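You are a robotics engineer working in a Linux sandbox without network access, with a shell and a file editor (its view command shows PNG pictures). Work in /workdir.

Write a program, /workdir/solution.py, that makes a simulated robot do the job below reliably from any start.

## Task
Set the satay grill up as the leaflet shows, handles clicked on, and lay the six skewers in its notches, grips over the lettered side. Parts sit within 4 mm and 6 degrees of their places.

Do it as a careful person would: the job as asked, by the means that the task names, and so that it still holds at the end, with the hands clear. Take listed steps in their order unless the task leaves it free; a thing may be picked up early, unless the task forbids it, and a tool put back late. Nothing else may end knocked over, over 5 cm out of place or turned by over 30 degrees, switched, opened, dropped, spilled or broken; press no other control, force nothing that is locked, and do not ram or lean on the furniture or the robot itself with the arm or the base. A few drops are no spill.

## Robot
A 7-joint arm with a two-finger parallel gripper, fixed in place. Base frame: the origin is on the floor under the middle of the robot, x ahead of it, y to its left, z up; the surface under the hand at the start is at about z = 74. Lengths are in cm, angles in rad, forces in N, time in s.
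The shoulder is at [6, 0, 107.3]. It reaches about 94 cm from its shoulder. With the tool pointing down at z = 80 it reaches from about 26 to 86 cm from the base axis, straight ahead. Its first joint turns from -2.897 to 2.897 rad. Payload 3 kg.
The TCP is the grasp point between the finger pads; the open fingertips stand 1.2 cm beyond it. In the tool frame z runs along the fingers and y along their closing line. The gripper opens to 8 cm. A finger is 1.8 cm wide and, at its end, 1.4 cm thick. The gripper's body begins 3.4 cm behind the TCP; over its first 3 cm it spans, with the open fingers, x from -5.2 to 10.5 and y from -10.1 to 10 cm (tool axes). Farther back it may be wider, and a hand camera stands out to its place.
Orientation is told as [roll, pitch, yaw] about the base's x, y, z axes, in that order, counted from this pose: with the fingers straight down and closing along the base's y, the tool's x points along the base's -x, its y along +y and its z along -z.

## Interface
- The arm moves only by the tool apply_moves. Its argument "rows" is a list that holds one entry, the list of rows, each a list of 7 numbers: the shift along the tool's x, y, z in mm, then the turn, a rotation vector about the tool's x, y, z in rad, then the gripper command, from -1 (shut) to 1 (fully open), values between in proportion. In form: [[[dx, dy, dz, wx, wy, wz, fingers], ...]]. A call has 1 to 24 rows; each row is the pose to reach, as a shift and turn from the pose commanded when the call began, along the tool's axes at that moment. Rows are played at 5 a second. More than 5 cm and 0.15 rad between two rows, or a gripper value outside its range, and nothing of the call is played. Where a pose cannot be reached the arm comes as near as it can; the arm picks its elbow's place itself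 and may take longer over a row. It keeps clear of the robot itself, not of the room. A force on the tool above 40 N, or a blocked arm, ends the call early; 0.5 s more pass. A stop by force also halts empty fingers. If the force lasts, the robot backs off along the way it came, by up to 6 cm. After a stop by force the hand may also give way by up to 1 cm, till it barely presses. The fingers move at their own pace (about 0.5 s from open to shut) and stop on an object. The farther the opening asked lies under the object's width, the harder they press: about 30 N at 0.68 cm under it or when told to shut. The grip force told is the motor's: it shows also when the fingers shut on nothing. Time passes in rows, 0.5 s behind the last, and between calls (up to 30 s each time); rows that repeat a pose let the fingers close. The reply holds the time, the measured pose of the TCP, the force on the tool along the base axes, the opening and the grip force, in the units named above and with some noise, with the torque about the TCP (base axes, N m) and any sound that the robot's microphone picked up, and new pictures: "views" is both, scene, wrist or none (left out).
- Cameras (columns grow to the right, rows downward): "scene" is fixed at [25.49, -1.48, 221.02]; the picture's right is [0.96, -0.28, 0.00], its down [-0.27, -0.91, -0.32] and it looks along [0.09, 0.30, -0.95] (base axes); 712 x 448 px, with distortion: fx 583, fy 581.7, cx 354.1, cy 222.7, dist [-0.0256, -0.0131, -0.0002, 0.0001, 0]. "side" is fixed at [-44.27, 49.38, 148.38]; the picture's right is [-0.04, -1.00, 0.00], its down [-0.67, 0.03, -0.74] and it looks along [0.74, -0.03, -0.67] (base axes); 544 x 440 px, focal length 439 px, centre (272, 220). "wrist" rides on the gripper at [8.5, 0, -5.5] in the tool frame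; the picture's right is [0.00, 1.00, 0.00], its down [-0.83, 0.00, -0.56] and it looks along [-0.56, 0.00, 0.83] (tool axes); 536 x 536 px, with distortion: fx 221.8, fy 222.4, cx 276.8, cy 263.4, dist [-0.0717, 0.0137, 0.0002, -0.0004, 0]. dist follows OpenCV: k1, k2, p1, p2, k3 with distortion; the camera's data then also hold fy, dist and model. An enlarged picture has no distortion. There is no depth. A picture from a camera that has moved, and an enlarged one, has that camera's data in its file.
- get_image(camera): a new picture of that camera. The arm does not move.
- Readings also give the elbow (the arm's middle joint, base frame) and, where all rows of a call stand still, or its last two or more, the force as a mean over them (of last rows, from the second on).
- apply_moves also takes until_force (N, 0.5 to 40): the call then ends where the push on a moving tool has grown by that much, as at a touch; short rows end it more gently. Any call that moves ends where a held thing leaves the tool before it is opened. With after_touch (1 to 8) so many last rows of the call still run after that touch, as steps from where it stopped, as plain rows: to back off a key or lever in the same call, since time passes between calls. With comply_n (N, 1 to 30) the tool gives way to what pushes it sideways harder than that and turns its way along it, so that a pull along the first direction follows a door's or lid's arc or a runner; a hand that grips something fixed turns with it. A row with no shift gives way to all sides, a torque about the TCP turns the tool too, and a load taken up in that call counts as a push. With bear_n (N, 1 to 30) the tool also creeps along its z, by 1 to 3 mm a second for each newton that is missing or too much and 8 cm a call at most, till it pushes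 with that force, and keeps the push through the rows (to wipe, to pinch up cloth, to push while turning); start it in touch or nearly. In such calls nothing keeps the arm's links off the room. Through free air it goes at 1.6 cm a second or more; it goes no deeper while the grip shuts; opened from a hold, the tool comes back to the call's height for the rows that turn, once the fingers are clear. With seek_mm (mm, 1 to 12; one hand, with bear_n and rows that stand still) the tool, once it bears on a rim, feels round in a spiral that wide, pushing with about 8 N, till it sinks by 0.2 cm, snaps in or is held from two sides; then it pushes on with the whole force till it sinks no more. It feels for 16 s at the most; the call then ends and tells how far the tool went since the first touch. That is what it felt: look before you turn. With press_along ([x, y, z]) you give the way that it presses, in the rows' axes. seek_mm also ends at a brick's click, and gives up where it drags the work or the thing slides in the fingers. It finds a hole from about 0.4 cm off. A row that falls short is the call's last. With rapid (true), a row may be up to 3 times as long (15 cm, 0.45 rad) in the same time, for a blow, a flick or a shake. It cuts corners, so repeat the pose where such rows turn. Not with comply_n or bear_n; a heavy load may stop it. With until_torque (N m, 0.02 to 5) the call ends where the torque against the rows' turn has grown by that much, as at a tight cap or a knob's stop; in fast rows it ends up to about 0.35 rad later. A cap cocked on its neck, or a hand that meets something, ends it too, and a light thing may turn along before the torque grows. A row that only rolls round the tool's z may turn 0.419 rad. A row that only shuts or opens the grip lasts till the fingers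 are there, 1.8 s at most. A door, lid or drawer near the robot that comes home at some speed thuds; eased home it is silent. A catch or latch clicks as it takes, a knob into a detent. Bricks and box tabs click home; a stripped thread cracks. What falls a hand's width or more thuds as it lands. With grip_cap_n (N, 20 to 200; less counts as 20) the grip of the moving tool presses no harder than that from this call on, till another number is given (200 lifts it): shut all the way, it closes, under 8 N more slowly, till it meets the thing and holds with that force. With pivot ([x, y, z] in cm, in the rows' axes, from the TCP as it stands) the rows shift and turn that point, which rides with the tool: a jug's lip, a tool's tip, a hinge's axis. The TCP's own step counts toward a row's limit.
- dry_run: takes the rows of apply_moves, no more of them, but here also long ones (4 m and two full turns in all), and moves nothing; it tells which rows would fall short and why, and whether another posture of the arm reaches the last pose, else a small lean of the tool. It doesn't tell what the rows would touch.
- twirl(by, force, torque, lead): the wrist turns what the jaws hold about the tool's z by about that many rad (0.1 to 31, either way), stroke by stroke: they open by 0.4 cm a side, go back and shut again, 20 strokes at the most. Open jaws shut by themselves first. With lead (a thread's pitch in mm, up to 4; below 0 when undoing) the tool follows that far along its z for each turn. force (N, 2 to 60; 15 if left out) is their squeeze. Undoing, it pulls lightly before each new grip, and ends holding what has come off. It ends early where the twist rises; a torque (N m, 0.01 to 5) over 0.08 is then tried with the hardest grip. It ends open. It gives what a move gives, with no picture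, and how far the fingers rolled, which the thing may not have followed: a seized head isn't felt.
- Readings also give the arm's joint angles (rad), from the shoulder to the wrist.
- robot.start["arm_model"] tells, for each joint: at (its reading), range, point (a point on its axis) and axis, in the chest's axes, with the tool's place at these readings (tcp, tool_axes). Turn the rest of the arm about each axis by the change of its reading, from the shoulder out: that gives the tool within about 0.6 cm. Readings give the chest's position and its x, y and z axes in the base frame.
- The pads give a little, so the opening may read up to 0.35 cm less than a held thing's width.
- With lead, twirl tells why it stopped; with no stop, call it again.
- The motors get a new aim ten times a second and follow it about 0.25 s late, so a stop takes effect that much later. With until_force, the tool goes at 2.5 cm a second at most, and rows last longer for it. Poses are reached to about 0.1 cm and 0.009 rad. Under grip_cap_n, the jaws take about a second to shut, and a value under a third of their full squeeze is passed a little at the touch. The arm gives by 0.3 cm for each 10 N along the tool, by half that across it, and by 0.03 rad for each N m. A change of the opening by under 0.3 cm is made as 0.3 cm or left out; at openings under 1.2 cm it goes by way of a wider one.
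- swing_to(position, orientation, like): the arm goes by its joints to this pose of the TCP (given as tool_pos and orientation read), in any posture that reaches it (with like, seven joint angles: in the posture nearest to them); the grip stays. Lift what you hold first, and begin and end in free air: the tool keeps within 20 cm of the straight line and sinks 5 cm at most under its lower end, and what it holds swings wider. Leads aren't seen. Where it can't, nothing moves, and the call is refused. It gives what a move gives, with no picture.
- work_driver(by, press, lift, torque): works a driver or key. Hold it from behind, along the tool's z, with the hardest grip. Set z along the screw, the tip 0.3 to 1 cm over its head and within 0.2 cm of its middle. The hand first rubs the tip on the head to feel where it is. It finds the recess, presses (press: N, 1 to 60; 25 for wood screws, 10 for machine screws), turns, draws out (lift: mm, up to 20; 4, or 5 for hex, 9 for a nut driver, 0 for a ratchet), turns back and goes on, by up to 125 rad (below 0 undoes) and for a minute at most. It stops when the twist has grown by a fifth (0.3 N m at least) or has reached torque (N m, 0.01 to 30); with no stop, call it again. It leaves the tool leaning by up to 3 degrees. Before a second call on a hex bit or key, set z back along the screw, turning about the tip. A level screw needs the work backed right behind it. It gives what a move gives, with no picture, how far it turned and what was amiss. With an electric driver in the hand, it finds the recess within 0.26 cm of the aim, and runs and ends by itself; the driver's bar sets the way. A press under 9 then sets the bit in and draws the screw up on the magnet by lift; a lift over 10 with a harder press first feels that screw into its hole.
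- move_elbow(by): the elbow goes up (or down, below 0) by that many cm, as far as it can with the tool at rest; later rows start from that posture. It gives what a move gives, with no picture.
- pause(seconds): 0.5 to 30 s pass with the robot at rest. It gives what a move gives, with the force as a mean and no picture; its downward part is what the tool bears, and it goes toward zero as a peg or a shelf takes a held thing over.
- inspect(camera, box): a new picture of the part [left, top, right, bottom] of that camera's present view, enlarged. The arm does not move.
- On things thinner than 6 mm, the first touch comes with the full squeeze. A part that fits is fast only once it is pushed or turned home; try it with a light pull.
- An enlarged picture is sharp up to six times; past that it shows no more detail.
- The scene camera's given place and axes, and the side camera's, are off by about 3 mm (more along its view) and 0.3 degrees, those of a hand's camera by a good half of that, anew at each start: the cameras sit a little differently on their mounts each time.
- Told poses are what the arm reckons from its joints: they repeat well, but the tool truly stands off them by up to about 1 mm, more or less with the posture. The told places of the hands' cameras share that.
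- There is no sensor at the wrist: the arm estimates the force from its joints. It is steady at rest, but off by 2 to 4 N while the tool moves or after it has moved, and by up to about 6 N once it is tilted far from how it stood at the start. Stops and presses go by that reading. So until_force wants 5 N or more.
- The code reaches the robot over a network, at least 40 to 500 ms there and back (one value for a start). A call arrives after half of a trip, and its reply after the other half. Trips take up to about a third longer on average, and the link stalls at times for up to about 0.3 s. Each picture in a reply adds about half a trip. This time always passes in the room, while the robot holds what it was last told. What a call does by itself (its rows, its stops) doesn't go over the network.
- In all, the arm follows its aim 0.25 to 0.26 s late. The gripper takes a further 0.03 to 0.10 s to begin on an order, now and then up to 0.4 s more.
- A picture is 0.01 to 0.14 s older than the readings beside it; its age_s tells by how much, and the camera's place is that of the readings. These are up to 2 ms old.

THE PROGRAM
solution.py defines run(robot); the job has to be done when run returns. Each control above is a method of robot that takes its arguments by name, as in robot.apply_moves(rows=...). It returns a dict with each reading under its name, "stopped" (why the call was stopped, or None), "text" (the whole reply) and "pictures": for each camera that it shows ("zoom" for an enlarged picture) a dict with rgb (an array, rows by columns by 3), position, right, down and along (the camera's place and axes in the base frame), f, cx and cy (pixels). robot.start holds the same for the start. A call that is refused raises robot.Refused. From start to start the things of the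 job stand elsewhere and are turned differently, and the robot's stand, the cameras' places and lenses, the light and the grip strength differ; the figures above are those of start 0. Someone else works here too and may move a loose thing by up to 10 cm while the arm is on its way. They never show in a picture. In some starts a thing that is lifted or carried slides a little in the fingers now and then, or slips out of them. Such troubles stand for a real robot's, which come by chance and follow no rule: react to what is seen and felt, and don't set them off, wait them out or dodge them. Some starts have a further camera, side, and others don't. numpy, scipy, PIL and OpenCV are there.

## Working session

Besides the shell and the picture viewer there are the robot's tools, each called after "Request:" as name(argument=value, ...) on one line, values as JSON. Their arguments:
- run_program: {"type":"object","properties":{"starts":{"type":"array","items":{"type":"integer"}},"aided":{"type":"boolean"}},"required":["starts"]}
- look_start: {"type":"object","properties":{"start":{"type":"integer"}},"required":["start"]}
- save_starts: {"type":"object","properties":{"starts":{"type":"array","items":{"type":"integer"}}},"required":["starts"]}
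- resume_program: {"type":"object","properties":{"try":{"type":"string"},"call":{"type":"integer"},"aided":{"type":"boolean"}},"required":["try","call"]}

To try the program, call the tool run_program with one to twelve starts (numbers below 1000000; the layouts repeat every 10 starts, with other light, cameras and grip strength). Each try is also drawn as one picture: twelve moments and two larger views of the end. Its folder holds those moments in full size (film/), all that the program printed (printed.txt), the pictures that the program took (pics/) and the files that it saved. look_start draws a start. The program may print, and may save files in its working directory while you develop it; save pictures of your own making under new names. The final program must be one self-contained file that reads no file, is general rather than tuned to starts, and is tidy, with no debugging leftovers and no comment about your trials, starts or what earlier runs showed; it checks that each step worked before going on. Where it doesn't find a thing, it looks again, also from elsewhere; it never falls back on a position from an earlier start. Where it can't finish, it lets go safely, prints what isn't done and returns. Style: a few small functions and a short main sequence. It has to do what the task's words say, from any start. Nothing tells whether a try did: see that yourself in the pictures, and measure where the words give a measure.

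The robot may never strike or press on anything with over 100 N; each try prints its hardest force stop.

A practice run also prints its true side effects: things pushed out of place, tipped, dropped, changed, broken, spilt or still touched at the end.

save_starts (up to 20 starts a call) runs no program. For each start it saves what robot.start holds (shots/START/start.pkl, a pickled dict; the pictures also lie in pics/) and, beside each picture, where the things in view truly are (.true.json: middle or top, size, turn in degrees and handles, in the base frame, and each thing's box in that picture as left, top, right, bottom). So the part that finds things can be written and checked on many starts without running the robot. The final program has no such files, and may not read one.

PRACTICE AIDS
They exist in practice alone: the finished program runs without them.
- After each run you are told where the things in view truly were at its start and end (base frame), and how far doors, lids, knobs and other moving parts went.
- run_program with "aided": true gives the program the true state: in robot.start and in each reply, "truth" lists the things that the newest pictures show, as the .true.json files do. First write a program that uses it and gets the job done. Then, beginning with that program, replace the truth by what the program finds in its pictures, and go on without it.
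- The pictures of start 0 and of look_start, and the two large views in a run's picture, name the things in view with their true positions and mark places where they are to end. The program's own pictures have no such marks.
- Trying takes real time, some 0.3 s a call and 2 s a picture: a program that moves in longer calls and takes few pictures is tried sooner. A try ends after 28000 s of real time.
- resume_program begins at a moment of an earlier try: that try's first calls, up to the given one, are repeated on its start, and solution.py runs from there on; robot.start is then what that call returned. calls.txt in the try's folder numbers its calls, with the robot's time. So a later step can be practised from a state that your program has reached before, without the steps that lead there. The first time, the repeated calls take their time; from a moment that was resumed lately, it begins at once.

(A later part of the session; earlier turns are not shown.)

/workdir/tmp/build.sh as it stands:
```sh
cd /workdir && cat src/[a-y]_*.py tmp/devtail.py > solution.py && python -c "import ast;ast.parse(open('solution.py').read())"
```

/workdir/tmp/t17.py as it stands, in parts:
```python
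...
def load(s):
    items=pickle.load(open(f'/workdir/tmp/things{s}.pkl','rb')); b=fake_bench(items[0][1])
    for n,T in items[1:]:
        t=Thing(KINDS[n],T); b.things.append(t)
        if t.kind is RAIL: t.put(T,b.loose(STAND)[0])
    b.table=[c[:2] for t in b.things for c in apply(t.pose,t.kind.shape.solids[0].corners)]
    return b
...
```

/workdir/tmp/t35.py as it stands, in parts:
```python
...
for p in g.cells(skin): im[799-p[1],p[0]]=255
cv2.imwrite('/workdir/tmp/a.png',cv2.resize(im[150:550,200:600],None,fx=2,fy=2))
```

Request:
run_program(starts=[200,201,202,203,204,205,206,207,208,209])

```text
start 200: the program ran to its end; ended at 1092 s after 638 calls; force stops 0; side effects: sg skewer0 broken; picture: runs/061_start200/film.png
truly, at the start (base frame, cm): grill firebox middle [39.8, 41.1, 79.1], turned -46.0 degrees; fire grate middle [20.2, 57.0, 76.2], turned 46.0 degrees; charcoal log middle [9.3, 65.1, 75.7], turned 103.0 degrees; charcoal log middle [36.2, 80.6, 75.7], turned 87.0 degrees; charcoal log middle [12.3, 75.1, 75.7], turned -147.0 degrees; charcoal log middle [23.5, 80.1, 75.7], turned 25.0 degrees; notched rail middle [27.5, 29.0, 76.3], turned -41.0 degrees; notched rail middle [30.3, 32.3, 76.3], turned -41.0 degrees; shrimp skewer middle [47.5, 7.2, 75.4], turned -123.0 degrees; vegetable skewer middle [72.4, 19.7, 75.6], turned -150.0 degrees; shrimp skewer middle [56.6, 9.7, 75.5], turned 45.0 degrees; shrimp skewer middle [60.2, 13.3, 75.5], turned 45.0 degrees; vegetable skewer middle [67.7, 38.6, 74.8], turned -143.0 degrees; shrimp skewer middle [63.8, 16.9, 75.5], turned 45.0 degrees; grill handle middle [-5.2, 65.8, 75.2], turned -88.0 degrees; grill handle middle [3.4, 53.8, 75.2], turned 150.0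 degrees
truly, at the end (base frame, cm): grill firebox middle [39.8, 41.1, 79.1], turned -46.0 degrees; fire grate middle [39.9, 41.1, 80.4], turned -46.0 degrees; charcoal log middle [33.4, 47.8, 80.5], turned -46.0 degrees; charcoal log middle [42.5, 38.3, 80.5], turned 135.0 degrees; charcoal log middle [46.3, 34.4, 80.5], turned 134.0 degrees; charcoal log middle [37.1, 43.8, 80.5], turned -46.0 degrees; notched rail middle [35.2, 36.7, 84.0], turned 134.0 degrees; notched rail middle [44.2, 45.6, 84.0], turned 134.0 degrees; shrimp skewer middle [22.3, 47.5, 74.7], turned -143.0 degrees; vegetable skewer middle [33.5, 44.3, 85.2], turned -141.0 degrees; shrimp skewer middle [30.3, 47.6, 85.0], turned -45.0 degrees; shrimp skewer middle [39.7, 37.9, 85.0], turned -45.0 degrees; vegetable skewer middle [42.8, 34.7, 85.0], turned -45.0 degrees; shrimp skewer middle [36.6, 41.1, 85.0], turned -45.0 degrees; grill handle middle [28.4, 52.8, 81.7], turned -45.0 degrees; grill handle middle [51.2, 29.4, 81.7], turned -45.0 degrees
Trying again: the arm was stopped on its way (stopped in row 8: the held thing left the tool; the commanded pose is now the measured one)
Trying again: the handle is not where it was
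Trying again: the arm was stopped on its way (stopped in row 15: the held thing left the tool; the commanded pose is now the measured one)
Trying again: the shrimp skewer is not where it was
Trying again: the arm was stopped on its way (stopped in row 4: the held thing left the tool; the commanded pose is now the measured one)
Trying again: no shrimp skewer can be reached
Trying again: no shrimp skewer can be reached
Trying again: no shrimp skewer can be reached
Trying again: no shrimp skewer can be reached
Stopped: no shrimp skewer can be reached. Not in place: shrimp skewer

start 201: the program ran to its end; ended at 825 s after 543 calls; force stops 1, the hardest at 40 N; side effects: none; picture: runs/061_start201/film.png
truly, at the start (base frame, cm): grill firebox middle [55.6, 33.3, 79.1], turned -47.0 degrees; fire grate middle [35.1, 54.7, 76.2], turned 60.0 degrees; charcoal log middle [18.4, 62.1, 75.7], turned -41.0 degrees; charcoal log middle [37.6, 77.9, 75.7], turned -71.0 degrees; charcoal log middle [22.8, 72.0, 75.7], turned 49.0 degrees; charcoal log middle [55.1, 50.7, 75.7], turned -134.0 degrees; notched rail middle [42.2, 22.3, 76.3], turned -46.0 degrees; notched rail middle [45.4, 25.4, 76.3], turned -46.0 degrees; shrimp skewer middle [64.1, -4.0, 75.1], turned -128.0 degrees; vegetable skewer middle [81.6, 13.4, 75.6], turned 45.0 degrees; shrimp skewer middle [70.7, 2.6, 75.5], turned 45.0 degrees; shrimp skewer middle [74.4, 6.2, 75.5], turned 45.0 degrees; vegetable skewer middle [86.1, 15.4, 75.6], turned -132.0 degrees; shrimp skewer middle [78.0, 9.8, 75.5], turned 45.0 degrees; grill handle middle [9.8, 56.2, 75.2], turned 31.0 degrees; grill handle middle [18.1, 44.9, 75.2], turned 59.0 degrees
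truly, at the end (base frame, cm): grill firebox middle [55.6, 33.2, 79.1], turned -47.0 degrees; fire grate middle [55.4, 33.3, 80.4], turned -47.0 degrees; charcoal log middle [49.2, 40.1, 80.5], turned -47.0 degrees; charcoal log middle [58.2, 30.3, 80.5], turned -47.0 degrees; charcoal log middle [61.9, 26.3, 80.5], turned -47.0 degrees; charcoal log middle [52.9, 36.0, 80.5], turned 133.0 degrees; notched rail middle [51.0, 29.0, 84.0], turned 133.0 degrees; notched rail middle [60.3, 37.4, 84.0], turned 133.0 degrees; shrimp skewer middle [46.3, 39.9, 85.0], turned -47.0 degrees; vegetable skewer middle [58.5, 26.7, 85.0], turned -47.0 degrees; shrimp skewer middle [52.4, 33.2, 85.0], turned -47.0 degrees; shrimp skewer middle [55.3, 29.8, 85.0], turned -47.0 degrees; vegetable skewer middle [49.3, 36.6, 85.0], turned -48.0 degrees; shrimp skewer middle [61.5, 23.4, 85.0], turned -48.0 degrees; grill handle middle [66.6, 21.2, 81.7], turned -47.0 degrees; grill handle middle [44.5, 45.2, 81.7], turned -47.0 degrees
Trying again: the fingers met something beside the rail
Trying again: no rail can be reached

start 202: the program ran to its end; ended at 735 s after 532 calls; force stops 0; side effects: none; picture: runs/061_start202/film.png
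truly, at the start (base frame, cm): grill firebox middle [46.8, 34.4, 79.1], turned -51.0 degrees; fire grate middle [28.2, 53.8, 76.2], turned 49.0 degrees; charcoal log middle [5.3, 55.6, 75.7], turned -61.0 degrees; charcoal log middle [43.1, 79.4, 75.7], turned -140.0 degrees; charcoal log middle [37.4, 74.4, 75.7], turned -138.0 degrees; charcoal log middle [58.0, 48.3, 75.7], turned 3.0 degrees; notched rail middle [37.1, 17.5, 76.3], turned -50.0 degrees; notched rail middle [40.4, 20.3, 76.3], turned -50.0 degrees; shrimp skewer middle [58.3, -5.4, 75.1], turned -142.0 degrees; vegetable skewer middle [75.6, 11.9, 75.6], turned 40.0 degrees; shrimp skewer middle [63.8, 2.1, 75.5], turned 40.0 degrees; shrimp skewer middle [67.7, 5.4, 75.5], turned 40.0 degrees; vegetable skewer middle [72.2, 37.4, 74.8], turned -136.0 degrees; shrimp skewer middle [71.7, 8.7, 75.5], turned 40.0 degrees; grill handle middle [16.0, 39.3, 75.2], turned 79.0 degrees; grill handle middle [17.9, 60.5, 75.2], turned 118.0 degrees
truly, at the end (base frame, cm): grill firebox middle [46.8, 34.4, 79.1], turned -51.0 degrees; fire grate middle [46.8, 34.4, 80.4], turned -51.0 degrees; charcoal log middle [41.0, 41.6, 80.5], turned -51.0 degrees; charcoal log middle [49.3, 31.4, 80.5], turned 129.0 degrees; charcoal log middle [44.3, 37.4, 80.5], turned 129.0 degrees; charcoal log middle [52.6, 27.1, 80.5], turned -51.0 degrees; notched rail middle [41.9, 30.5, 84.0], turned 129.0 degrees; notched rail middle [51.9, 38.2, 84.0], turned 129.0 degrees; shrimp skewer middle [52.1, 24.2, 85.0], turned -52.0 degrees; vegetable skewer middle [40.9, 38.2, 85.0], turned -52.0 degrees; shrimp skewer middle [38.0, 41.7, 85.0], turned -52.0 degrees; shrimp skewer middle [43.7, 34.7, 85.0], turned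 -52.0 degrees; vegetable skewer middle [49.3, 27.7, 85.0], turned -52.0 degrees; shrimp skewer middle [46.5, 31.1, 85.0], turned -52.0 degrees; grill handle middle [36.7, 47.1, 81.7], turned -51.0 degrees; grill handle middle [57.0, 21.6, 81.7], turned 129.0 degrees

start 203: the program ran to its end; ended at 693 s after 496 calls; force stops 0; side effects: none; picture: runs/061_start203/film.png
truly, at the start (base frame, cm): grill firebox middle [52.0, 14.6, 79.1], turned -92.0 degrees; fire grate middle [53.0, 41.7, 76.2], turned 0.0 degrees; charcoal log middle [44.6, 60.5, 75.7], turned -143.0 degrees; charcoal log middle [71.4, 31.9, 75.7], turned 77.0 degrees; charcoal log middle [56.3, 57.8, 75.7], turned -175.0 degrees; charcoal log middle [66.7, 57.7, 75.7], turned 74.0 degrees; notched rail middle [35.3, 18.3, 76.3], turned -91.0 degrees; notched rail middle [39.7, 18.2, 76.3], turned -91.0 degrees; shrimp skewer middle [36.0, -12.8, 75.5], turned 2.0 degrees; vegetable skewer middle [69.2, 13.7, 74.8], turned -163.0 degrees; shrimp skewer middle [42.3, -18.3, 75.5], turned -3.0 degrees; shrimp skewer middle [47.4, -18.5, 75.5], turned -3.0 degrees; vegetable skewer middle [60.3, -21.4, 75.6], turned 2.0 degrees; shrimp skewer middle [52.5, -18.7, 75.5], turned -3.0 degrees; grill handle middle [34.5, 48.6, 75.2], turned -21.0 degrees; grill handle middle [33.1, 63.1, 75.2], turned 53.0 degrees
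truly, at the end (base frame, cm): grill firebox middle [52.0, 14.6, 79.1], turned -92.0 degrees; fire grate middle [52.0, 14.6, 80.4], turned -91.0 degrees; charcoal log middle [52.3, 23.9, 80.5], turned 89.0 degrees; charcoal log middle [51.7, 5.3, 80.5], turned -92.0 degrees; charcoal log middle [52.1, 18.5, 80.5], turned 89.0 degrees; charcoal log middle [51.8, 10.7, 80.5], turned -91.0 degrees; notched rail middle [45.8, 14.8, 84.0], turned -92.0 degrees; notched rail middle [58.4, 14.3, 84.0], turned 88.0 degrees; shrimp skewer middle [49.9, 25.9, 85.0], turned -92.0 degrees; vegetable skewer middle [49.6, 7.9, 85.0], turned -92.0 degrees; shrimp skewer middle [49.6, 16.9, 85.0], turned -92.0 degrees; shrimp skewer middle [49.6, 12.4, 85.0], turned -92.0 degrees; vegetable skewer middle [49.9, 21.3, 85.0], turned -92.0 degrees; shrimp skewer middle [49.4, 3.4, 85.0], turned -92.0 degrees; grill handle middle [52.5, 30.9, 81.7], turned -92.0 degrees; grill handle middle [51.6, -1.7, 81.7], turned -92.0 degrees
Trying again: the shrimp skewer is not where it was

start 204: the program ran to its end; ended at 614 s after 447 calls; force stops 0; side effects: none; picture: runs/061_start204/film.png
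truly, at the start (base frame, cm): grill firebox middle [58.7, 22.5, 79.1], turned -41.0 degrees; fire grate middle [37.7, 39.0, 76.2], turned 48.0 degrees; charcoal log middle [16.9, 55.0, 75.7], turned -80.0 degrees; charcoal log middle [42.0, 71.8, 75.7], turned -67.0 degrees; charcoal log middle [33.5, 63.1, 75.7], turned 123.0 degrees; charcoal log middle [29.2, 50.2, 75.7], turned -68.0 degrees; notched rail middle [42.2, 8.3, 76.3], turned -49.0 degrees; notched rail middle [45.5, 11.2, 76.3], turned -49.0 degrees; shrimp skewer middle [61.3, -14.3, 75.2], turned -135.0 degrees; vegetable skewer middle [82.6, -1.9, 75.6], turned 45.0 degrees; shrimp skewer middle [71.8, -12.7, 75.5], turned 45.0 degrees; shrimp skewer middle [75.4, -9.1, 75.5], turned 45.0 degrees; vegetable skewer middle [86.2, 1.7, 75.6], turned 45.0 degrees; shrimp skewer middle [79.0, -5.5, 75.5], turned 45.0 degrees; grill handle middle [13.9, 40.1, 75.2], turned -78.0 degrees; grill handle middle [25.9, 24.2, 75.2], turned -106.0 degrees
truly, at the end (base frame, cm): grill firebox middle [58.7, 22.5, 79.1], turned -41.0 degrees; fire grate middle [58.7, 22.6, 80.4], turned 139.0 degrees; charcoal log middle [65.7, 16.4, 80.5], turned -41.0 degrees; charcoal log middle [61.6, 19.9, 80.5], turned -41.0 degrees; charcoal log middle [55.7, 25.0, 80.5], turned 140.0 degrees; charcoal log middle [51.7, 28.6, 80.5], turned -42.0 degrees; notched rail middle [54.6, 17.7, 84.0], turned 139.0 degrees; notched rail middle [62.8, 27.3, 84.0], turned 139.0 degrees; shrimp skewer middle [48.6, 28.1, 85.0], turned -41.0 degrees; vegetable skewer middle [52.1, 25.3, 85.0], turned -41.0 degrees; shrimp skewer middle [55.5, 22.2, 85.0], turned -41.0 degrees; shrimp skewer middle [58.8, 19.2, 85.0], turned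 -41.0 degrees; vegetable skewer middle [62.2, 16.4, 85.0], turned -41.0 degrees; shrimp skewer middle [65.7, 13.5, 85.0], turned -41.0 degrees; grill handle middle [71.0, 11.9, 81.7], turned -41.0 degrees; grill handle middle [46.4, 33.2, 81.7], turned 138.0 degrees

start 205: the program ran to its end; ended at 773 s after 520 calls; force stops 0; side effects: none; picture: runs/061_start205/film.png
truly, at the start (base frame, cm): grill firebox middle [47.7, 41.4, 79.1], turned -40.0 degrees; fire grate middle [31.5, 60.9, 76.2], turned 46.0 degrees; charcoal log middle [5.0, 70.5, 75.7], turned -13.0 degrees; charcoal log middle [19.4, 74.0, 75.7], turned -112.0 degrees; charcoal log middle [51.2, 59.7, 75.7], turned -41.0 degrees; charcoal log middle [44.1, 78.2, 75.7], turned -141.0 degrees; notched rail middle [33.6, 29.8, 76.3], turned -44.0 degrees; notched rail middle [36.6, 33.0, 76.3], turned -44.0 degrees; shrimp skewer middle [60.2, 1.9, 75.5], turned 45.0 degrees; vegetable skewer middle [74.5, 16.4, 75.6], turned 45.0 degrees; shrimp skewer middle [63.8, 5.6, 75.5], turned 45.0 degrees; shrimp skewer middle [67.3, 9.2, 75.5], turned 45.0 degrees; vegetable skewer middle [82.7, 22.6, 75.4], turned -103.0 degrees; shrimp skewer middle [70.9, 12.8, 75.5], turned 45.0 degrees; grill handle middle [9.2, 56.0, 75.2], turned 76.0 degrees; grill handle middle [18.1, 43.9, 75.2], turned 54.0 degrees
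truly, at the end (base frame, cm): grill firebox middle [47.7, 41.4, 79.1], turned -40.0 degrees; fire grate middle [47.8, 41.4, 80.4], turned -40.0 degrees; charcoal log middle [44.8, 44.0, 80.5], turned -40.0 degrees; charcoal log middle [54.8, 35.5, 80.5], turned -40.0 degrees; charcoal log middle [40.5, 47.5, 80.5], turned -40.0 degrees; charcoal log middle [50.6, 39.1, 80.5], turned 140.0 degrees; notched rail middle [43.7, 36.6, 84.0], turned 140.0 degrees; notched rail middle [51.9, 46.2, 84.0], turned 140.0 degrees; shrimp skewer middle [37.6, 46.8, 85.0], turned -40.0 degrees; vegetable skewer middle [51.4, 35.3, 85.0], turned -40.0 degrees; shrimp skewer middle [44.5, 41.1, 85.0], turned -40.0 degrees; shrimp skewer middle [47.9, 38.2, 85.0], turned -40.0 degrees; vegetable skewer middle [41.1, 44.0, 85.0], turned -40.0 degrees; shrimp skewer middle [54.8, 32.3, 85.0], turned -40.0 degrees; grill handle middle [60.2, 31.0, 81.7], turned -40.0 degrees; grill handle middle [35.2, 51.9, 81.7], turned -40.0 degrees
Trying again: the arm was stopped on its way (stopped in row 6: the held thing left the tool; the commanded pose is now the measured one)
Trying again: the arm was stopped on its way (stopped in row 4: the held thing left the tool; the commanded pose is now the measured one)
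Trying again: the arm was stopped on its way (stopped in row 12: the held thing left the tool; the commanded pose is now the measured one)

start 206: the program ran to its end; ended at 672 s after 500 calls; force stops 0; side effects: none; picture: runs/061_start206/film.png
truly, at the start (base frame, cm): grill firebox middle [41.5, 40.5, 79.1], turned -42.0 degrees; fire grate middle [22.1, 59.9, 76.2], turned 45.0 degrees; charcoal log middle [3.5, 70.9, 75.7], turned -31.0 degrees; charcoal log middle [16.2, 75.3, 75.7], turned -101.0 degrees; charcoal log middle [37.6, 74.4, 75.7], turned -124.0 degrees; charcoal log middle [25.2, 83.9, 75.7], turned 138.0 degrees; notched rail middle [26.3, 30.0, 76.3], turned -47.0 degrees; notched rail middle [29.5, 33.0, 76.3], turned -47.0 degrees; shrimp skewer middle [50.6, 1.2, 75.2], turned 38.0 degrees; vegetable skewer middle [67.2, 19.7, 75.6], turned 47.0 degrees; shrimp skewer middle [56.7, 8.5, 75.5], turned 47.0 degrees; shrimp skewer middle [60.2, 12.2, 75.5], turned 47.0 degrees; vegetable skewer middle [62.1, 40.7, 74.8], turned -116.0 degrees; shrimp skewer middle [63.7, 16.0, 75.5], turned 47.0 degrees; grill handle middle [2.3, 54.5, 75.2], turned 54.0 degrees; grill handle middle [10.6, 44.1, 75.2], turned 67.0 degrees
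truly, at the end (base frame, cm): grill firebox middle [41.5, 40.5, 79.1], turned -42.0 degrees; fire grate middle [41.6, 40.4, 80.4], turned -43.0 degrees; charcoal log middle [34.5, 46.8, 80.5], turned -42.0 degrees; charcoal log middle [48.3, 34.2, 80.5], turned 138.0 degrees; charcoal log middle [38.7, 43.2, 80.5], turned 138.0 degrees; charcoal log middle [44.3, 37.9, 80.5], turned 138.0 degrees; notched rail middle [37.2, 35.8, 84.0], turned 138.0 degrees; notched rail middle [45.8, 45.1, 84.0], turned 138.0 degrees; shrimp skewer middle [31.6, 46.4, 85.0], turned -43.0 degrees; vegetable skewer middle [35.0, 43.3, 85.0], turned -42.0 degrees; shrimp skewer middle [38.3, 40.2, 85.0], turned -42.0 degrees; shrimp skewer middle [41.6, 37.1, 85.0], turned -42.0 degrees; vegetable skewer middle [44.8, 34.1, 85.0], turned -42.0 degrees; shrimp skewer middle [48.1, 31.1, 85.0], turned -43.0 degrees; grill handle middle [53.5, 29.5, 81.7], turned -43.0 degrees; grill handle middle [29.4, 51.5, 81.7], turned -42.0 degrees
Trying again: the log is not where it was

start 207: the program ran to its end; ended at 745 s after 465 calls; force stops 0; side effects: none; picture: runs/061_start207/film.png
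truly, at the start (base frame, cm): grill firebox middle [41.3, 49.9, 79.1], turned -36.0 degrees; fire grate middle [19.9, 65.1, 76.2], turned 44.0 degrees; charcoal log middle [-0.3, 80.8, 75.7], turned 137.0 degrees; charcoal log middle [16.7, 78.6, 75.7], turned 50.0 degrees; charcoal log middle [45.9, 65.3, 75.7], turned -144.0 degrees; charcoal log middle [30.0, 83.1, 75.7], turned 132.0 degrees; notched rail middle [28.7, 35.7, 76.3], turned -45.0 degrees; notched rail middle [31.8, 38.8, 76.3], turned -45.0 degrees; shrimp skewer middle [46.1, 13.1, 74.7], turned 46.0 degrees; vegetable skewer middle [68.1, 29.3, 75.6], turned 51.0 degrees; shrimp skewer middle [58.3, 13.1, 75.5], turned -129.0 degrees; shrimp skewer middle [61.7, 21.4, 75.5], turned 51.0 degrees; vegetable skewer middle [74.7, 31.7, 75.6], turned -138.0 degrees; shrimp skewer middle [64.9, 25.4, 75.5], turned 51.0 degrees; grill handle middle [2.3, 64.5, 75.2], turned 83.0 degrees; grill handle middle [10.4, 48.2, 75.2], turned -137.0 degrees
truly, at the end (base frame, cm): grill firebox middle [41.3, 49.9, 79.1], turned -36.0 degrees; fire grate middle [41.3, 49.9, 80.4], turned -36.0 degrees; charcoal log middle [48.8, 44.2, 80.5], turned 144.0 degrees; charcoal log middle [33.8, 55.4, 80.5], turned -36.0 degrees; charcoal log middle [38.2, 52.2, 80.5], turned 144.0 degrees; charcoal log middle [44.4, 47.6, 80.5], turned 144.0 degrees; notched rail middle [37.5, 44.8, 84.0], turned 144.0 degrees; notched rail middle [45.0, 55.0, 84.0], turned 144.0 degrees; shrimp skewer middle [30.8, 54.6, 85.0], turned -36.0 degrees; vegetable skewer middle [34.5, 52.1, 85.0], turned -36.0 degrees; shrimp skewer middle [38.1, 49.3, 85.0], turned -36.0 degrees; shrimp skewer middle [41.7, 46.6, 85.0], turned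 -36.0 degrees; vegetable skewer middle [45.3, 44.0, 85.0], turned -36.0 degrees; shrimp skewer middle [48.9, 41.4, 85.0], turned -37.0 degrees; grill handle middle [54.4, 40.2, 81.7], turned -37.0 degrees; grill handle middle [28.2, 59.5, 81.7], turned 144.0 degrees
Trying again: the log is not where it was

start 208: the program ran to its end; ended at 725 s after 492 calls; force stops 0; side effects: none; picture: runs/061_start208/film.png
truly, at the start (base frame, cm): grill firebox middle [60.0, 15.6, 79.1], turned -94.0 degrees; fire grate middle [58.0, 41.7, 76.2], turned 0.0 degrees; charcoal log middle [49.2, 54.1, 75.7], turned 0.0 degrees; charcoal log middle [55.0, 53.1, 75.7], turned -2.0 degrees; charcoal log middle [62.1, 55.5, 75.7], turned -3.0 degrees; charcoal log middle [73.2, 54.8, 75.7], turned -147.0 degrees; notched rail middle [41.4, 18.1, 76.3], turned -98.0 degrees; notched rail middle [45.8, 17.5, 76.3], turned -98.0 degrees; shrimp skewer middle [40.8, -17.7, 75.5], turned -1.0 degrees; vegetable skewer middle [61.2, -17.9, 75.6], turned -1.0 degrees; shrimp skewer middle [45.9, -17.7, 75.5], turned -1.0 degrees; shrimp skewer middle [51.0, -17.8, 75.5], turned -1.0 degrees; vegetable skewer middle [83.1, -12.5, 74.8], turned 163.0 degrees; shrimp skewer middle [56.1, -17.8, 75.5], turned -1.0 degrees; grill handle middle [57.9, 66.7, 75.2], turned 100.0 degrees; grill handle middle [40.5, 49.2, 75.2], turned 1.0 degrees
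truly, at the end (base frame, cm): grill firebox middle [60.0, 15.6, 79.1], turned -94.0 degrees; fire grate middle [60.1, 15.7, 80.4], turned -94.0 degrees; charcoal log middle [60.7, 24.9, 80.5], turned -95.0 degrees; charcoal log middle [59.4, 6.3, 80.5], turned -94.0 degrees; charcoal log middle [60.3, 19.5, 80.5], turned -94.0 degrees; charcoal log middle [59.8, 11.7, 80.5], turned 86.0 degrees; notched rail middle [53.7, 16.1, 84.0], turned -94.0 degrees; notched rail middle [66.3, 15.1, 84.0], turned -94.0 degrees; shrimp skewer middle [58.5, 27.0, 85.0], turned -94.0 degrees; vegetable skewer middle [58.2, 22.5, 85.0], turned -94.0 degrees; shrimp skewer middle [57.9, 18.0, 85.0], turned -94.0 degrees; shrimp skewer middle [57.5, 13.5, 85.0], turned -94.0 degrees; vegetable skewer middle [57.2, 9.0, 85.0], turned -94.0 degrees; shrimp skewer middle [56.9, 4.6, 85.0], turned -94.0 degrees; grill handle middle [58.9, -0.7, 81.7], turned 85.0 degrees; grill handle middle [61.2, 31.8, 81.7], turned -94.0 degrees

start 209: the program ran to its end; ended at 370 s after 165 calls; force stops 0; side effects: none; picture: runs/061_start209/film.png
truly, at the start (base frame, cm): grill firebox middle [39.6, 45.7, 79.1], turned 137.0 degrees; fire grate middle [15.9, 58.4, 76.2], turned 41.0 degrees; charcoal log middle [-11.5, 60.9, 75.7], turned 38.0 degrees; charcoal log middle [-1.9, 75.0, 75.7], turned 41.0 degrees; charcoal log middle [35.2, 78.9, 75.7], turned 78.0 degrees; charcoal log middle [17.1, 80.9, 75.7], turned -49.0 degrees; notched rail middle [23.9, 24.9, 76.3], turned -44.0 degrees; notched rail middle [26.9, 28.0, 76.3], turned -44.0 degrees; shrimp skewer middle [46.9, 5.8, 75.5], turned 45.0 degrees; vegetable skewer middle [61.2, 20.3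, 75.6], turned 45.0 degrees; shrimp skewer middle [50.5, 9.4, 75.5], turned 45.0 degrees; shrimp skewer middle [54.0, 13.0, 75.5], turned 45.0 degrees; vegetable skewer middle [75.8, 29.5, 74.9], turned 101.0 degrees; shrimp skewer middle [57.6, 16.7, 75.5], turned 45.0 degrees; grill handle middle [6.2, 63.3, 75.2], turned 143.0 degrees; grill handle middle [21.5, 41.7, 75.2], turned -137.0 degrees
truly, at the end (base frame, cm): grill firebox middle [39.6, 45.7, 79.1], turned 137.0 degrees; fire grate middle [15.9, 58.4, 76.2], turned 41.0 degrees; charcoal log middle [-11.5, 60.9, 75.7], turned 38.0 degrees; charcoal log middle [-1.9, 75.0, 75.7], turned 41.0 degrees; charcoal log middle [35.2, 78.9, 75.7], turned 78.0 degrees; charcoal log middle [17.1, 80.9, 75.7], turned -49.0 degrees; notched rail middle [23.9, 24.9, 76.3], turned -44.0 degrees; notched rail middle [26.9, 28.0, 76.3], turned -44.0 degrees; shrimp skewer middle [46.9, 5.8, 75.5], turned 45.0 degrees; vegetable skewer middle [61.2, 20.3, 75.6], turned 45.0 degrees; shrimp skewer middle [50.5, 9.4, 75.5], turned 45.0 degrees; shrimp skewer middle [54.0, 13.0, 75.5], turned 45.0 degrees; vegetable skewer middle [75.8, 29.5, 74.9], turned 101.0 degrees; shrimp skewer middle [57.6, 16.7, 75.5], turned 45.0 degrees; grill handle middle [51.4, 34.5, 81.7], turned -43.0 degrees; grill handle middle [31.0, 39.1, 75.2], turned -135.0 degrees
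Trying again: the handle is not where it was
Trying again: the handle is not where it was
Trying again: the handle is not where it was
Trying again: the handle is not where it was
Trying again: the handle is not where it was
Trying again: the handle is not where it was
Trying again: the handle is not where it was
Stopped: the handle is not where it was. Not in place: handle, grate, log, log, log, log, rail, rail, vegetable skewer, shrimp skewer, shrimp skewer, vegetable skewer, shrimp skewer, shrimp skewer
```

View /workdir/runs/061_start209/film.png

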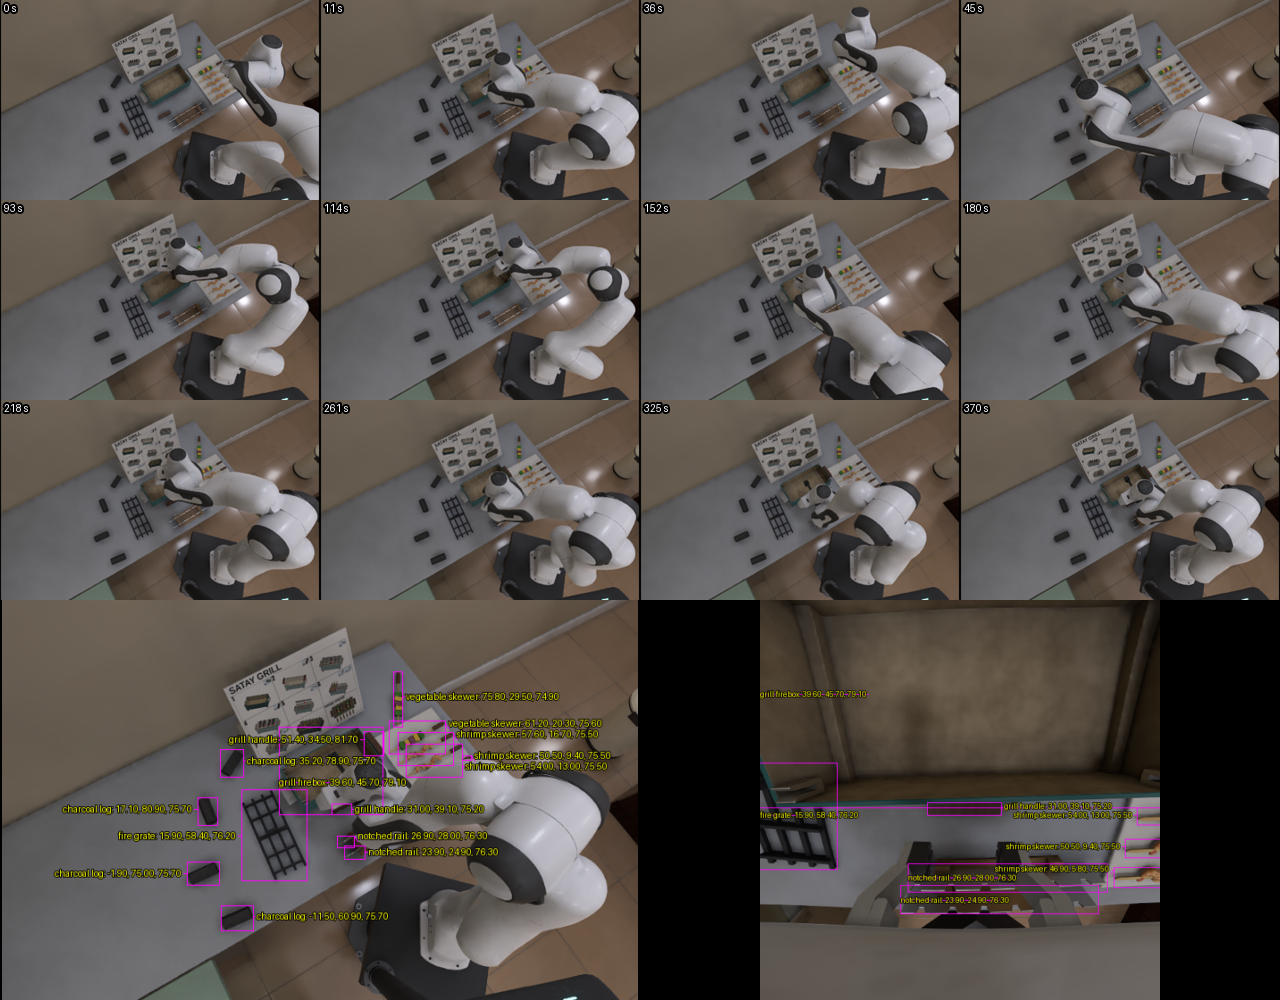

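```bash
cd /workdir; ls runs/061_start209 runs/061_start209/pics | head -90 | tr '\n' ' '; echo; sed -n 55,110p runs/061_start209/calls.txt | cut -c1-150; head -c 600 runs/061_start209/truth.json
```

```text
runs/061_start209: calls.txt film film.png pics printed.txt solution.py  runs/061_start209/pics: 000_scene.json 000_scene.png 000_side.json 000_side.png 000_wrist.json 000_wrist.png 001_scene.json 001_scene.png 002_wrist.json 002_wrist.png 006_wrist.json 006_wrist.png 010_wrist.json 010_wrist.png 014_wrist.json 014_wrist.png 018_wrist.json 018_wrist.png 027_wrist.json 027_wrist.png 028_scene.json 028_scene.png 030_wrist.json 030_wrist.png 032_scene.json 032_scene.png 036_wrist.json 036_wrist.png 038_wrist.json 038_wrist.png 047_wrist.json 047_wrist.png 049_wrist.json 049_wrist.png 055_wrist.json 055_wrist.png 070_wrist.json 070_wrist.png 072_wrist.json 072_wrist.png 076_wrist.json 076_wrist.png 078_wrist.json 078_wrist.png 080_wrist.json 080_wrist.png 086_wrist.json 086_wrist.png 088_wrist.json 088_wrist.png 091_wrist.json 091_wrist.png 094_wrist.json 094_wrist.png 096_wrist.json 096_wrist.png 102_wrist.json 102_wrist.png 104_wrist.json 104_wrist.png 107_wrist.json 107_wrist.png 110_wrist.json 110_wrist.png 112_wrist.json 112_wrist.png 117_wrist.json 117_wrist.png 119_wrist.json 119_wrist.png 122_wrist.json 122_wrist.png 125_wrist.json 125_wrist.png 127_wrist.json 127_wrist.png 132_wrist.json 132_wrist.png 134_wrist.json 134_wrist.png 137_wrist.json 
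55 124.9 s apply_moves
56 125.2 s get_image
57 126.8 s apply_moves
58 127.0 s get_image
59 133.7 s apply_moves
60 136.0 s apply_moves
61 136.3 s get_image
62 138.7 s apply_moves
63 139.0 s get_image
64 140.6 s apply_moves
65 140.8 s get_image
66 142.5 s apply_moves
67 148.0 s apply_moves
68 151.8 s apply_moves
69 152.1 s get_image
70 156.6 s apply_moves
71 156.9 s get_image
72 161.5 s apply_moves
73 161.8 s get_image
74 166.2 s apply_moves
75 167.2 s apply_moves
76 167.4 s get_image
77 169.0 s apply_moves
78 169.3 s get_image
79 171.0 s apply_moves
80 176.5 s apply_moves
81 180.3 s apply_moves
82 180.6 s get_image
83 185.1 s apply_moves
84 185.4 s get_image
85 190.0 s apply_moves
86 190.2 s get_image
87 194.6 s apply_moves
88 195.7 s apply_moves
89 195.9 s get_image
90 197.6 s apply_moves
91 197.8 s get_image
92 199.5 s apply_moves
93 205.1 s apply_moves
94 208.8 s apply_moves
95 209.1 s get_image
96 213.6 s apply_moves
97 213.9 s get_image
98 218.5 s apply_moves
99 218.7 s get_image
100 222.7 s apply_moves
101 223.7 s apply_moves
102 224.0 s get_image
103 225.5 s apply_moves
104 225.8 s get_image
105 227.4 s apply_moves
106 233.0 s apply_moves
107 236.7 s apply_moves
108 237.0 s get_image
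109 241.6 s apply_moves
110 241.8 s get_imagehead: cannot open 'runs/061_start209/truth.json' for reading: No such file or directory
```

View /workdir/runs/061_start200/film.png

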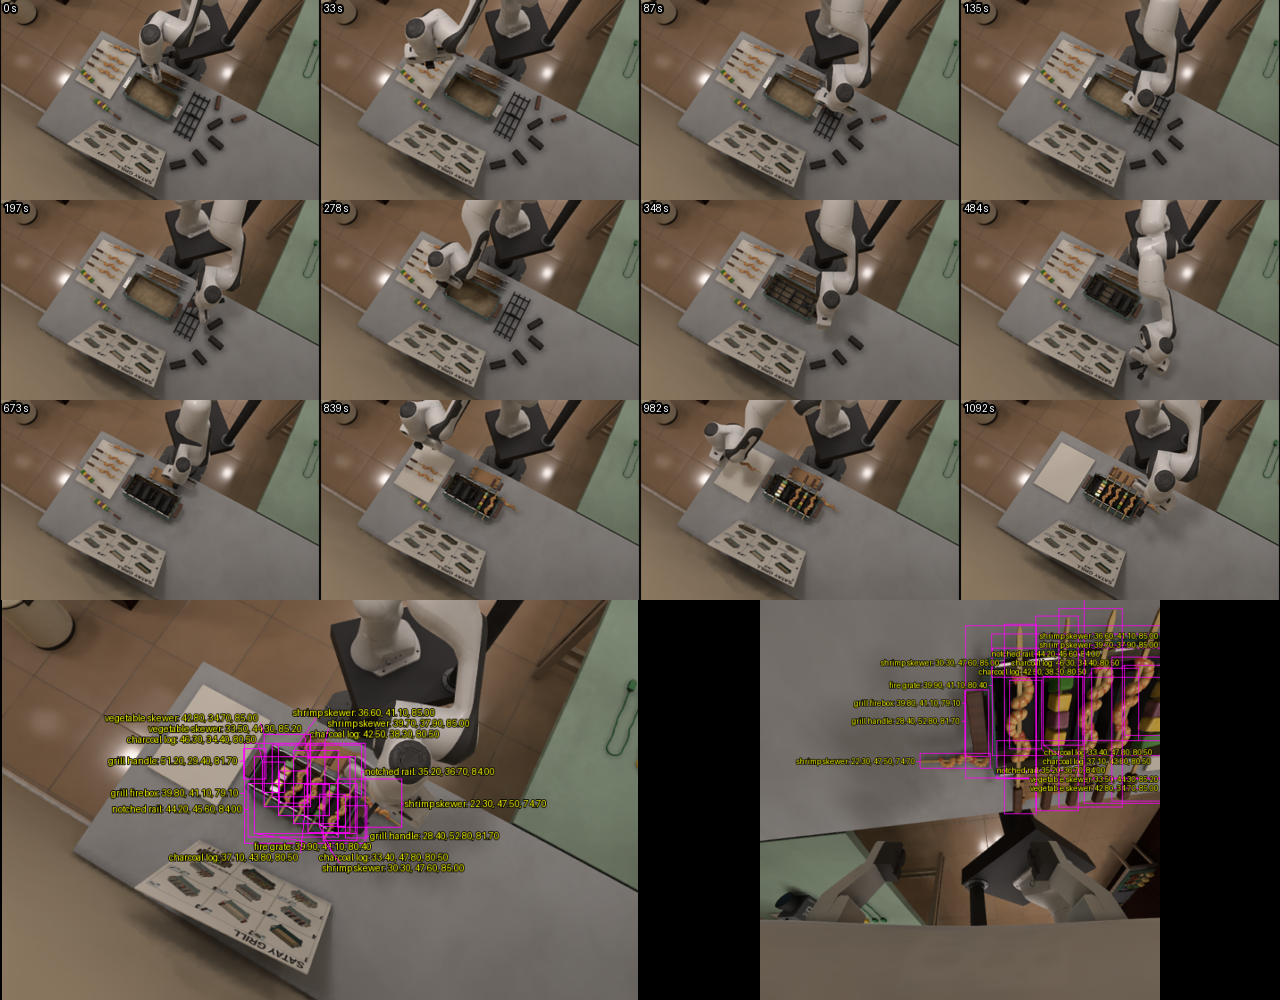

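```bash
cd /workdir; cat tmp/mkresume.py; sed -n 1,200p tmp/devtail.py
```

```text
# usage: mkresume.py run_start look_call experiment.py : solution.py = build + state at that look + experiment
exec(open('/workdir/tmp/dev.py').read())
L=Looks(sys.argv[1]); r=L.rows[L.calls.index(int(sys.argv[2]))]; b,v=replay(L,r[0])
first=[q[6] for q in L.rows if q[6] and len(q[6]['things'])>10][0]
table=[c[:2].round(1).tolist() for n,P,h in first['things'] if h is None for c in apply(np.array(P),KINDS[n].shape.solids[0].corners)]
home=[P for n,P,h in first['things'] if n=='rail stand'][0]
st=dict(r[6],mount=r[5] if r[1]=='wrist' else None,greys={n:[g.tolist() for g in c.greys[:7]] for n,c in L.cams.items()},table=table,home=home,shoulder=b.arm.shoulder.tolist(),calls=r[0])
os.system('sh /workdir/tmp/build.sh')
open('/workdir/solution.py','a').write('\nSTATE='+repr(st)+'''
def dev_resume(robot):
    class R: start = dict(robot.start, pictures={'wrist': 0, 'scene': 0}, arm_model={'point': [0, 0]}, **{'chest position': STATE['shoulder']})
    b = Bench(R); b.arm.robot = robot; b.arm.reply = robot.pause(seconds=0.5); b.missing = []; dev_start(robot, b)
    K = {k.name: k for k in (FIREBOX, LEAFLET, BOARD, STAND, GRATE, HANDLE, LOG, RAIL, FALLEN_RAIL, SHRIMP, VEGETABLE)}
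    b.things = [Thing(K[n], np.array(P)) for n, P, h in STATE['things']]
    for t, (n, P, h) in zip(b.things, STATE['things']):
        t.holder = None if h is None else b.things[h]
        t.home = np.array(STATE['home']) if t.kind is STAND else t.place
        if h == 0: t.seat = min((s for s in SEATS if s.kind is t.kind), key=lambda s: distance(s.place, t.place))
    b.box = b.things[0]; b.centre = np.array(STATE['centre']); b.table = STATE['table']
    b.arm.cameras['wrist'].mount = np.array(STATE['mount'])
    for n, g in STATE['greys'].items(): b.arm.cameras[n].greys = [np.array(x) for x in g]
    return b
'''+open(sys.argv[3]).read())


np.set_printoptions(precision=2, suppress=True, linewidth=200)
DEV = {'truth': {}, 'calls': 0, 'time': 0}
def six(T):
    r = Rotation.from_matrix(T[:3, :3]).as_euler('xyz', degrees=True)
    return np.r_[T[:3, 3], r[::-1]].round(2) + 0.0
def true_pose(t):
    n = t['name']; x, y, z = t['centre']; a = t['yaw'] * DEG
    if 'firebox' in n: return FIREBOX, pose(x, y, z - 5.1, a)
    if 'grate' in n: return GRATE, pose(x, y, z - 2.25, a + PI / 2)
    if 'log' in n: return LOG, pose(x, y, z - 1.7, a + PI / 2)
    if 'handle' in n: return HANDLE, pose(x, y, z - 1.2, a + PI / 2)
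    if 'rail' in n: return RAIL, pose(x, y, z - 1.8, a)
    if 'skewer' in n: return (SHRIMP if 'shrimp' in n else VEGETABLE), pose(x, y, z, a + PI / 2) @ pose(2.4)
    return None, None
def note(*items):
    out = []
    for i, item in enumerate(items):
        if isinstance(item, Fit):
            out.append(f'{six(item.pose)} s={item.support:.2f} n={item.points}')
            if i + 1 < len(items) and isinstance(items[i + 1], Kind):
                kind = items[i + 1]
                near = [(T, t) for t in DEV['truth'] for k, T in [true_pose(t)] if k is kind]
                if near:
                    T, t = min(near, key=lambda p: distance(p[0], item.pose))
                    e = six(inv(T) @ level(item.pose))[:4]
                    e[3] = (e[3] + kind.period / DEG / 2) % (kind.period / DEG) - kind.period / DEG / 2
                    out.append(f"err={e.round(1) + 0.0}" + (f" tilt={t['tilt']}" if t.get('tilt') else ''))
        elif isinstance(item, Kind): out.append(item.name)
        elif isinstance(item, np.ndarray) and item.shape == (4, 4): out.append(str(six(item)))
        elif isinstance(item, (float, np.floating)): out.append(f'{item:.3f}')
        else: out.append(str(item))
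    line = f"[{DEV['calls']} {DEV['time']:.0f}s] " + ' '.join(' '.join(out).split()).replace('[ ', '[').replace(' ]', ']')
    if DEV.get('offline'): print(line)
    else:
        with open('log.txt', 'a') as f: f.write(line + '\n')
def note_reply(reply, goal):
    DEV['calls'] += 1; DEV['time'] = reply['time']
    extra = [line for line in reply['text'].split('\n') if line.split(':')[0] not in reply and not line.startswith('stops so far')]
    tool = tool_at(*reply['tool_pos'], *reply['orientation'][::-1]); err = step_between(goal, tool)
    if reply['stopped'] or reply.get('heard') or extra or norm(err[:3]) > 0.4 or norm(err[3:]) > 0.04:
        note('  reply', reply['stopped'] or '', reply.get('heard', ''), ' | '.join(extra)[:170], 'at', tool, 'off', err, 'F', reply['force'], 'q', np.array(reply['joint angles']))
def note_picture(arm, name):
    DEV['calls'] += 1
    import json
    with open('looks.txt', 'a') as f:
        f.write(json.dumps([DEV['calls'], name, arm.opening, arm.tool.tolist(), arm.reply['elbow'], arm.cameras[name].mount.tolist(), dev_state()]) + '\n')
def dev_start(robot, bench):
    import json
    DEV['truth'] = robot.start.get('truth', []); json.dump(DEV['truth'], open('truth.json', 'w'))
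    DEV['bench'] = bench
def dev_truth(reply):
    new = reply.get('truth') or []
    if new:
        DEV['truth'] = new
        import json
        with open('truths.txt', 'a') as f: f.write(json.dumps([DEV['calls'], new]) + '\n')
def dev_score(tr):
    B=[true_pose(t)[1] for t in tr if 'firebox' in t['name']][0]
    if DEV.get('bench') and abs(wrap(heading(B) - heading(DEV['bench'].box.pose))) > 2: B = B @ pose(yaw=PI)
    out = []; worst = 0
    for seat in SEATS:
        P = seat.place.copy()
        if seat.kind is LOG: P[0, 3] = np.sign(P[0, 3]) * (9.3 if abs(P[0, 3]) > 6 else 3.9)
        c = [(T, t) for t in tr for k, T in [true_pose(t)] if k is seat.kind]
        if not c: out.append(seat.kind.name[:4] + '?'); continue
        T, t = min(c, key=lambda p: distance(p[0], B @ P))
        e = (inv(B) @ T)[:3, 3] - P[:3, 3]; a = ((heading(T) - heading(B @ P)) / DEG + seat.kind.period / DEG / 2) % (seat.kind.period / DEG) - seat.kind.period / DEG / 2
        worst = max(worst, norm(e))
        if norm(e) > 0.25 or abs(a) > 3 or t['tilt'] > 3: out.append(f"{seat.kind.name[:4]}{P[0, 3]:.0f} {e.round(1) + 0.0} a{a:.0f} t{t['tilt']}")
    return f'worst {worst:.2f} ' + '; '.join(out[:5])
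def dev_end(robot, bench):
    if not robot.start.get('truth'): return note('END')
    tr = []
    for cam in bench.arm.cameras:
        tr += [t for t in robot.get_image(camera=cam).get('truth', []) if t['centre'] not in [u['centre'] for u in tr]]
    note('END', dev_score(tr))
def dev_state():
    b = DEV.get('bench')
    if not b: return None
    ix = lambda t: b.things.index(t) if t in b.things else None
    return dict(things=[(t.kind.name, t.place.tolist(), ix(t.holder)) for t in b.things], held=ix(b.held), grip=b.grip.tolist() if b.held else None, centre=b.centre.tolist())
def dev_drops(plan):
    """plan: {kind name: list of row numbers after the pick at which the fingers open}"""
    follow = Arm.follow; count = {'rows': 0, 'held': None}
    def dropping(arm, path, **options):
        b = DEV.get('bench'); held = b and b.held
        if held is not count['held']: count.update(rows=0, held=held)
        rows = plan.get(held.kind.name.split()[-1]) if held else None
        if rows and not options and arm.reply['finger_force'] > 2.5:
            k = rows[0] - count['rows']; count['rows'] += len(path)
            if k < len(path):
                rows.pop(0); k = max(k, 0); tool = arm.tool; path = path[:k + 3][:24]
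                grip = lambda i: (arm.asked_opening if i < k else min(arm.opening + 1.0, 8)) / 4 - 1
                arm.reply = arm.robot.apply_moves(rows=[[[*(step_between(tool, T) * [10, 10, 10, 1, 1, 1]).tolist(), grip(i)] for i, T in enumerate(path)]])
                DEV['calls'] += 1; note('FORCED DROP', held.kind, path[k])
                follow(arm, [arm.tool] * 2); return False
        return follow(arm, path, **options)
    Arm.follow = dropping
def dev_dice(robot):
    return np.random.default_rng(int(robot.start['pictures']['wrist']['rgb'].sum()))
```

```bash
cd /workdir; cat tmp/pics.py; python - <<'E'
import json,glob
d='/workdir/runs/061_start200'
calls=[l.split() for l in open(d+'/calls.txt') if l[0].isdigit()]
looks=[c for c in calls if c[3]=='get_image']
pics=sorted(glob.glob(d+'/pics/*.json'))[3:]
print(len(looks),len(pics))
for c,p in zip(looks,pics):
    if int(c[0])>395:
        j=json.load(open(p)); print(c[0],c[1],p.split('/')[-1][:-5],[round(x) for x in j['position']],end=' | ')
E
```

```text
# usage: pics.py start gamma call call ...   (wrist pictures of a run, brightened)
exec(open('/workdir/tmp/dev.py').read())
L=Looks(sys.argv[1]); ims=[]
for c in map(int,sys.argv[3:]):
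    im=draw(L[c],[],gamma=float(sys.argv[2])); cv2.putText(im,str(c),(5,20),0,0.6,(0,255,255),2); ims.append(im[:460])
sheet(ims,min(3,len(ims)))
153 153
408 681.8 451_wrist [64, 34, 91] | 410 683.5 453_wrist [64, 34, 85] | 416 695.4 459_wrist [21, 32, 94] | 418 696.8 461_wrist [21, 32, 93] | 423 702.2 466_wrist [21, 32, 91] | 428 708.2 471_wrist [34, 35, 103] | 431 713.0 475_wrist [33, 17, 90] | 433 714.8 477_wrist [33, 17, 84] | 444 732.0 488_wrist [20, 52, 102] | 446 736.8 490_wrist [33, 37, 102] | 448 741.6 492_wrist [43, 55, 102] | 451 754.0 496_wrist [69, -2, 91] | 453 756.4 498_wrist [76, 5, 90] | 456 760.2 501_wrist [70, -1, 92] | 458 762.0 503_wrist [70, -1, 86] | 466 773.4 511_wrist [70, -4, 91] | 468 775.2 513_wrist [69, -4, 85] | 476 789.4 521_wrist [18, 35, 94] | 478 790.8 523_wrist [18, 35, 93] | 481 793.7 527_wrist [18, 36, 91] | 486 800.1 532_wrist [34, 35, 103] | 489 803.4 535_wrist [21, 32, 100] | 491 805.6 537_wrist [21, 32, 95] | 500 818.1 546_wrist [34, 35, 103] | 503 824.4 549_wrist [72, 1, 92] | 507 834.0 553_wrist [52, 25, 102] | 509 838.7 556_wrist [51, 5, 102] | 511 843.5 558_wrist [70, 10, 102] | 514 854.7 561_wrist [77, 7, 91] | 516 856.6 563_wrist [77, 7, 85] | 522 868.5 569_wrist [24, 29, 95] | 524 870.1 571_wrist [24, 29, 93] | 529 874.9 576_wrist [24, 29, 91] | 534 880.8 581_wrist [34, 35, 103] | 537 887.0 585_wrist [59, 38, 91] | 539 888.8 587_wrist [59, 38, 86] | 546 903.0 594_wrist [61, 46, 92] | 548 905.0 596_wrist [60, 45, 87] | 554 915.0 602_wrist [32, 24, 96] | 556 916.4 604_wrist [33, 24, 95] | 559 919.4 607_wrist [33, 24, 94] | 564 925.4 612_wrist [34, 35, 102] | 567 931.2 615_wrist [74, 3, 91] | 569 933.0 618_wrist [74, 3, 85] | 581 952.8 630_wrist [53, 27, 102] | 583 957.5 632_wrist [52, 7, 102] | 585 962.2 634_wrist [72, 13, 102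] | 588 971.2 637_wrist [74, 3, 91] | 590 973.2 639_wrist [74, 3, 85] | 599 986.9 649_wrist [28, 26, 94] | 601 988.5 651_wrist [28, 26, 93] | 605 992.5 655_wrist [28, 26, 91] | 610 998.2 660_wrist [34, 35, 103] | 612 1001.9 662_wrist [8, 50, 102] | 614 1006.6 664_wrist [25, 37, 101] | 616 1011.4 666_wrist [31, 57, 102] | 619 1027.0 669_wrist [8, 50, 102] | 621 1031.7 671_wrist [25, 38, 102] | 623 1036.5 674_wrist [31, 57, 102] | 626 1051.2 677_wrist [8, 50, 102] | 628 1056.0 679_wrist [25, 38, 102] | 630 1060.8 681_wrist [31, 57, 102] | 633 1075.2 684_wrist [9, 50, 102] | 635 1079.9 686_wrist [25, 38, 102] | 637 1084.6 688_wrist [31, 57, 102] | 
```

```bash
cd /workdir; cat > tmp/raw.py <<'E'
# usage: raw.py run gamma picname... : raw pictures of a run
import sys,cv2,numpy as np,glob
ims=[]
for n in sys.argv[3:]:
    f=glob.glob(f'/workdir/runs/{sys.argv[1]}/pics/{int(n):03d}_*.png')[0]
    im=(255*(cv2.imread(f)/255.)**float(sys.argv[2])).astype(np.uint8)[:440]; cv2.putText(im,n,(5,20),0,0.6,(0,255,255),2); ims.append(im)
cols=min(3,len(ims)); H=max(i.shape[0] for i in ims); W=max(i.shape[1] for i in ims)
M=np.zeros(((len(ims)+cols-1)//cols*H,cols*W,3),np.uint8)
for k,i in enumerate(ims): M[k//cols*H:k//cols*H+i.shape[0],k%cols*W:k%cols*W+i.shape[1]]=i
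cv2.imwrite('/workdir/tmp/a.png',M)
E
python tmp/raw.py 061_start200 0.7 453 459 471 477 488 490 492 496 498
```

```text
(no output)
```

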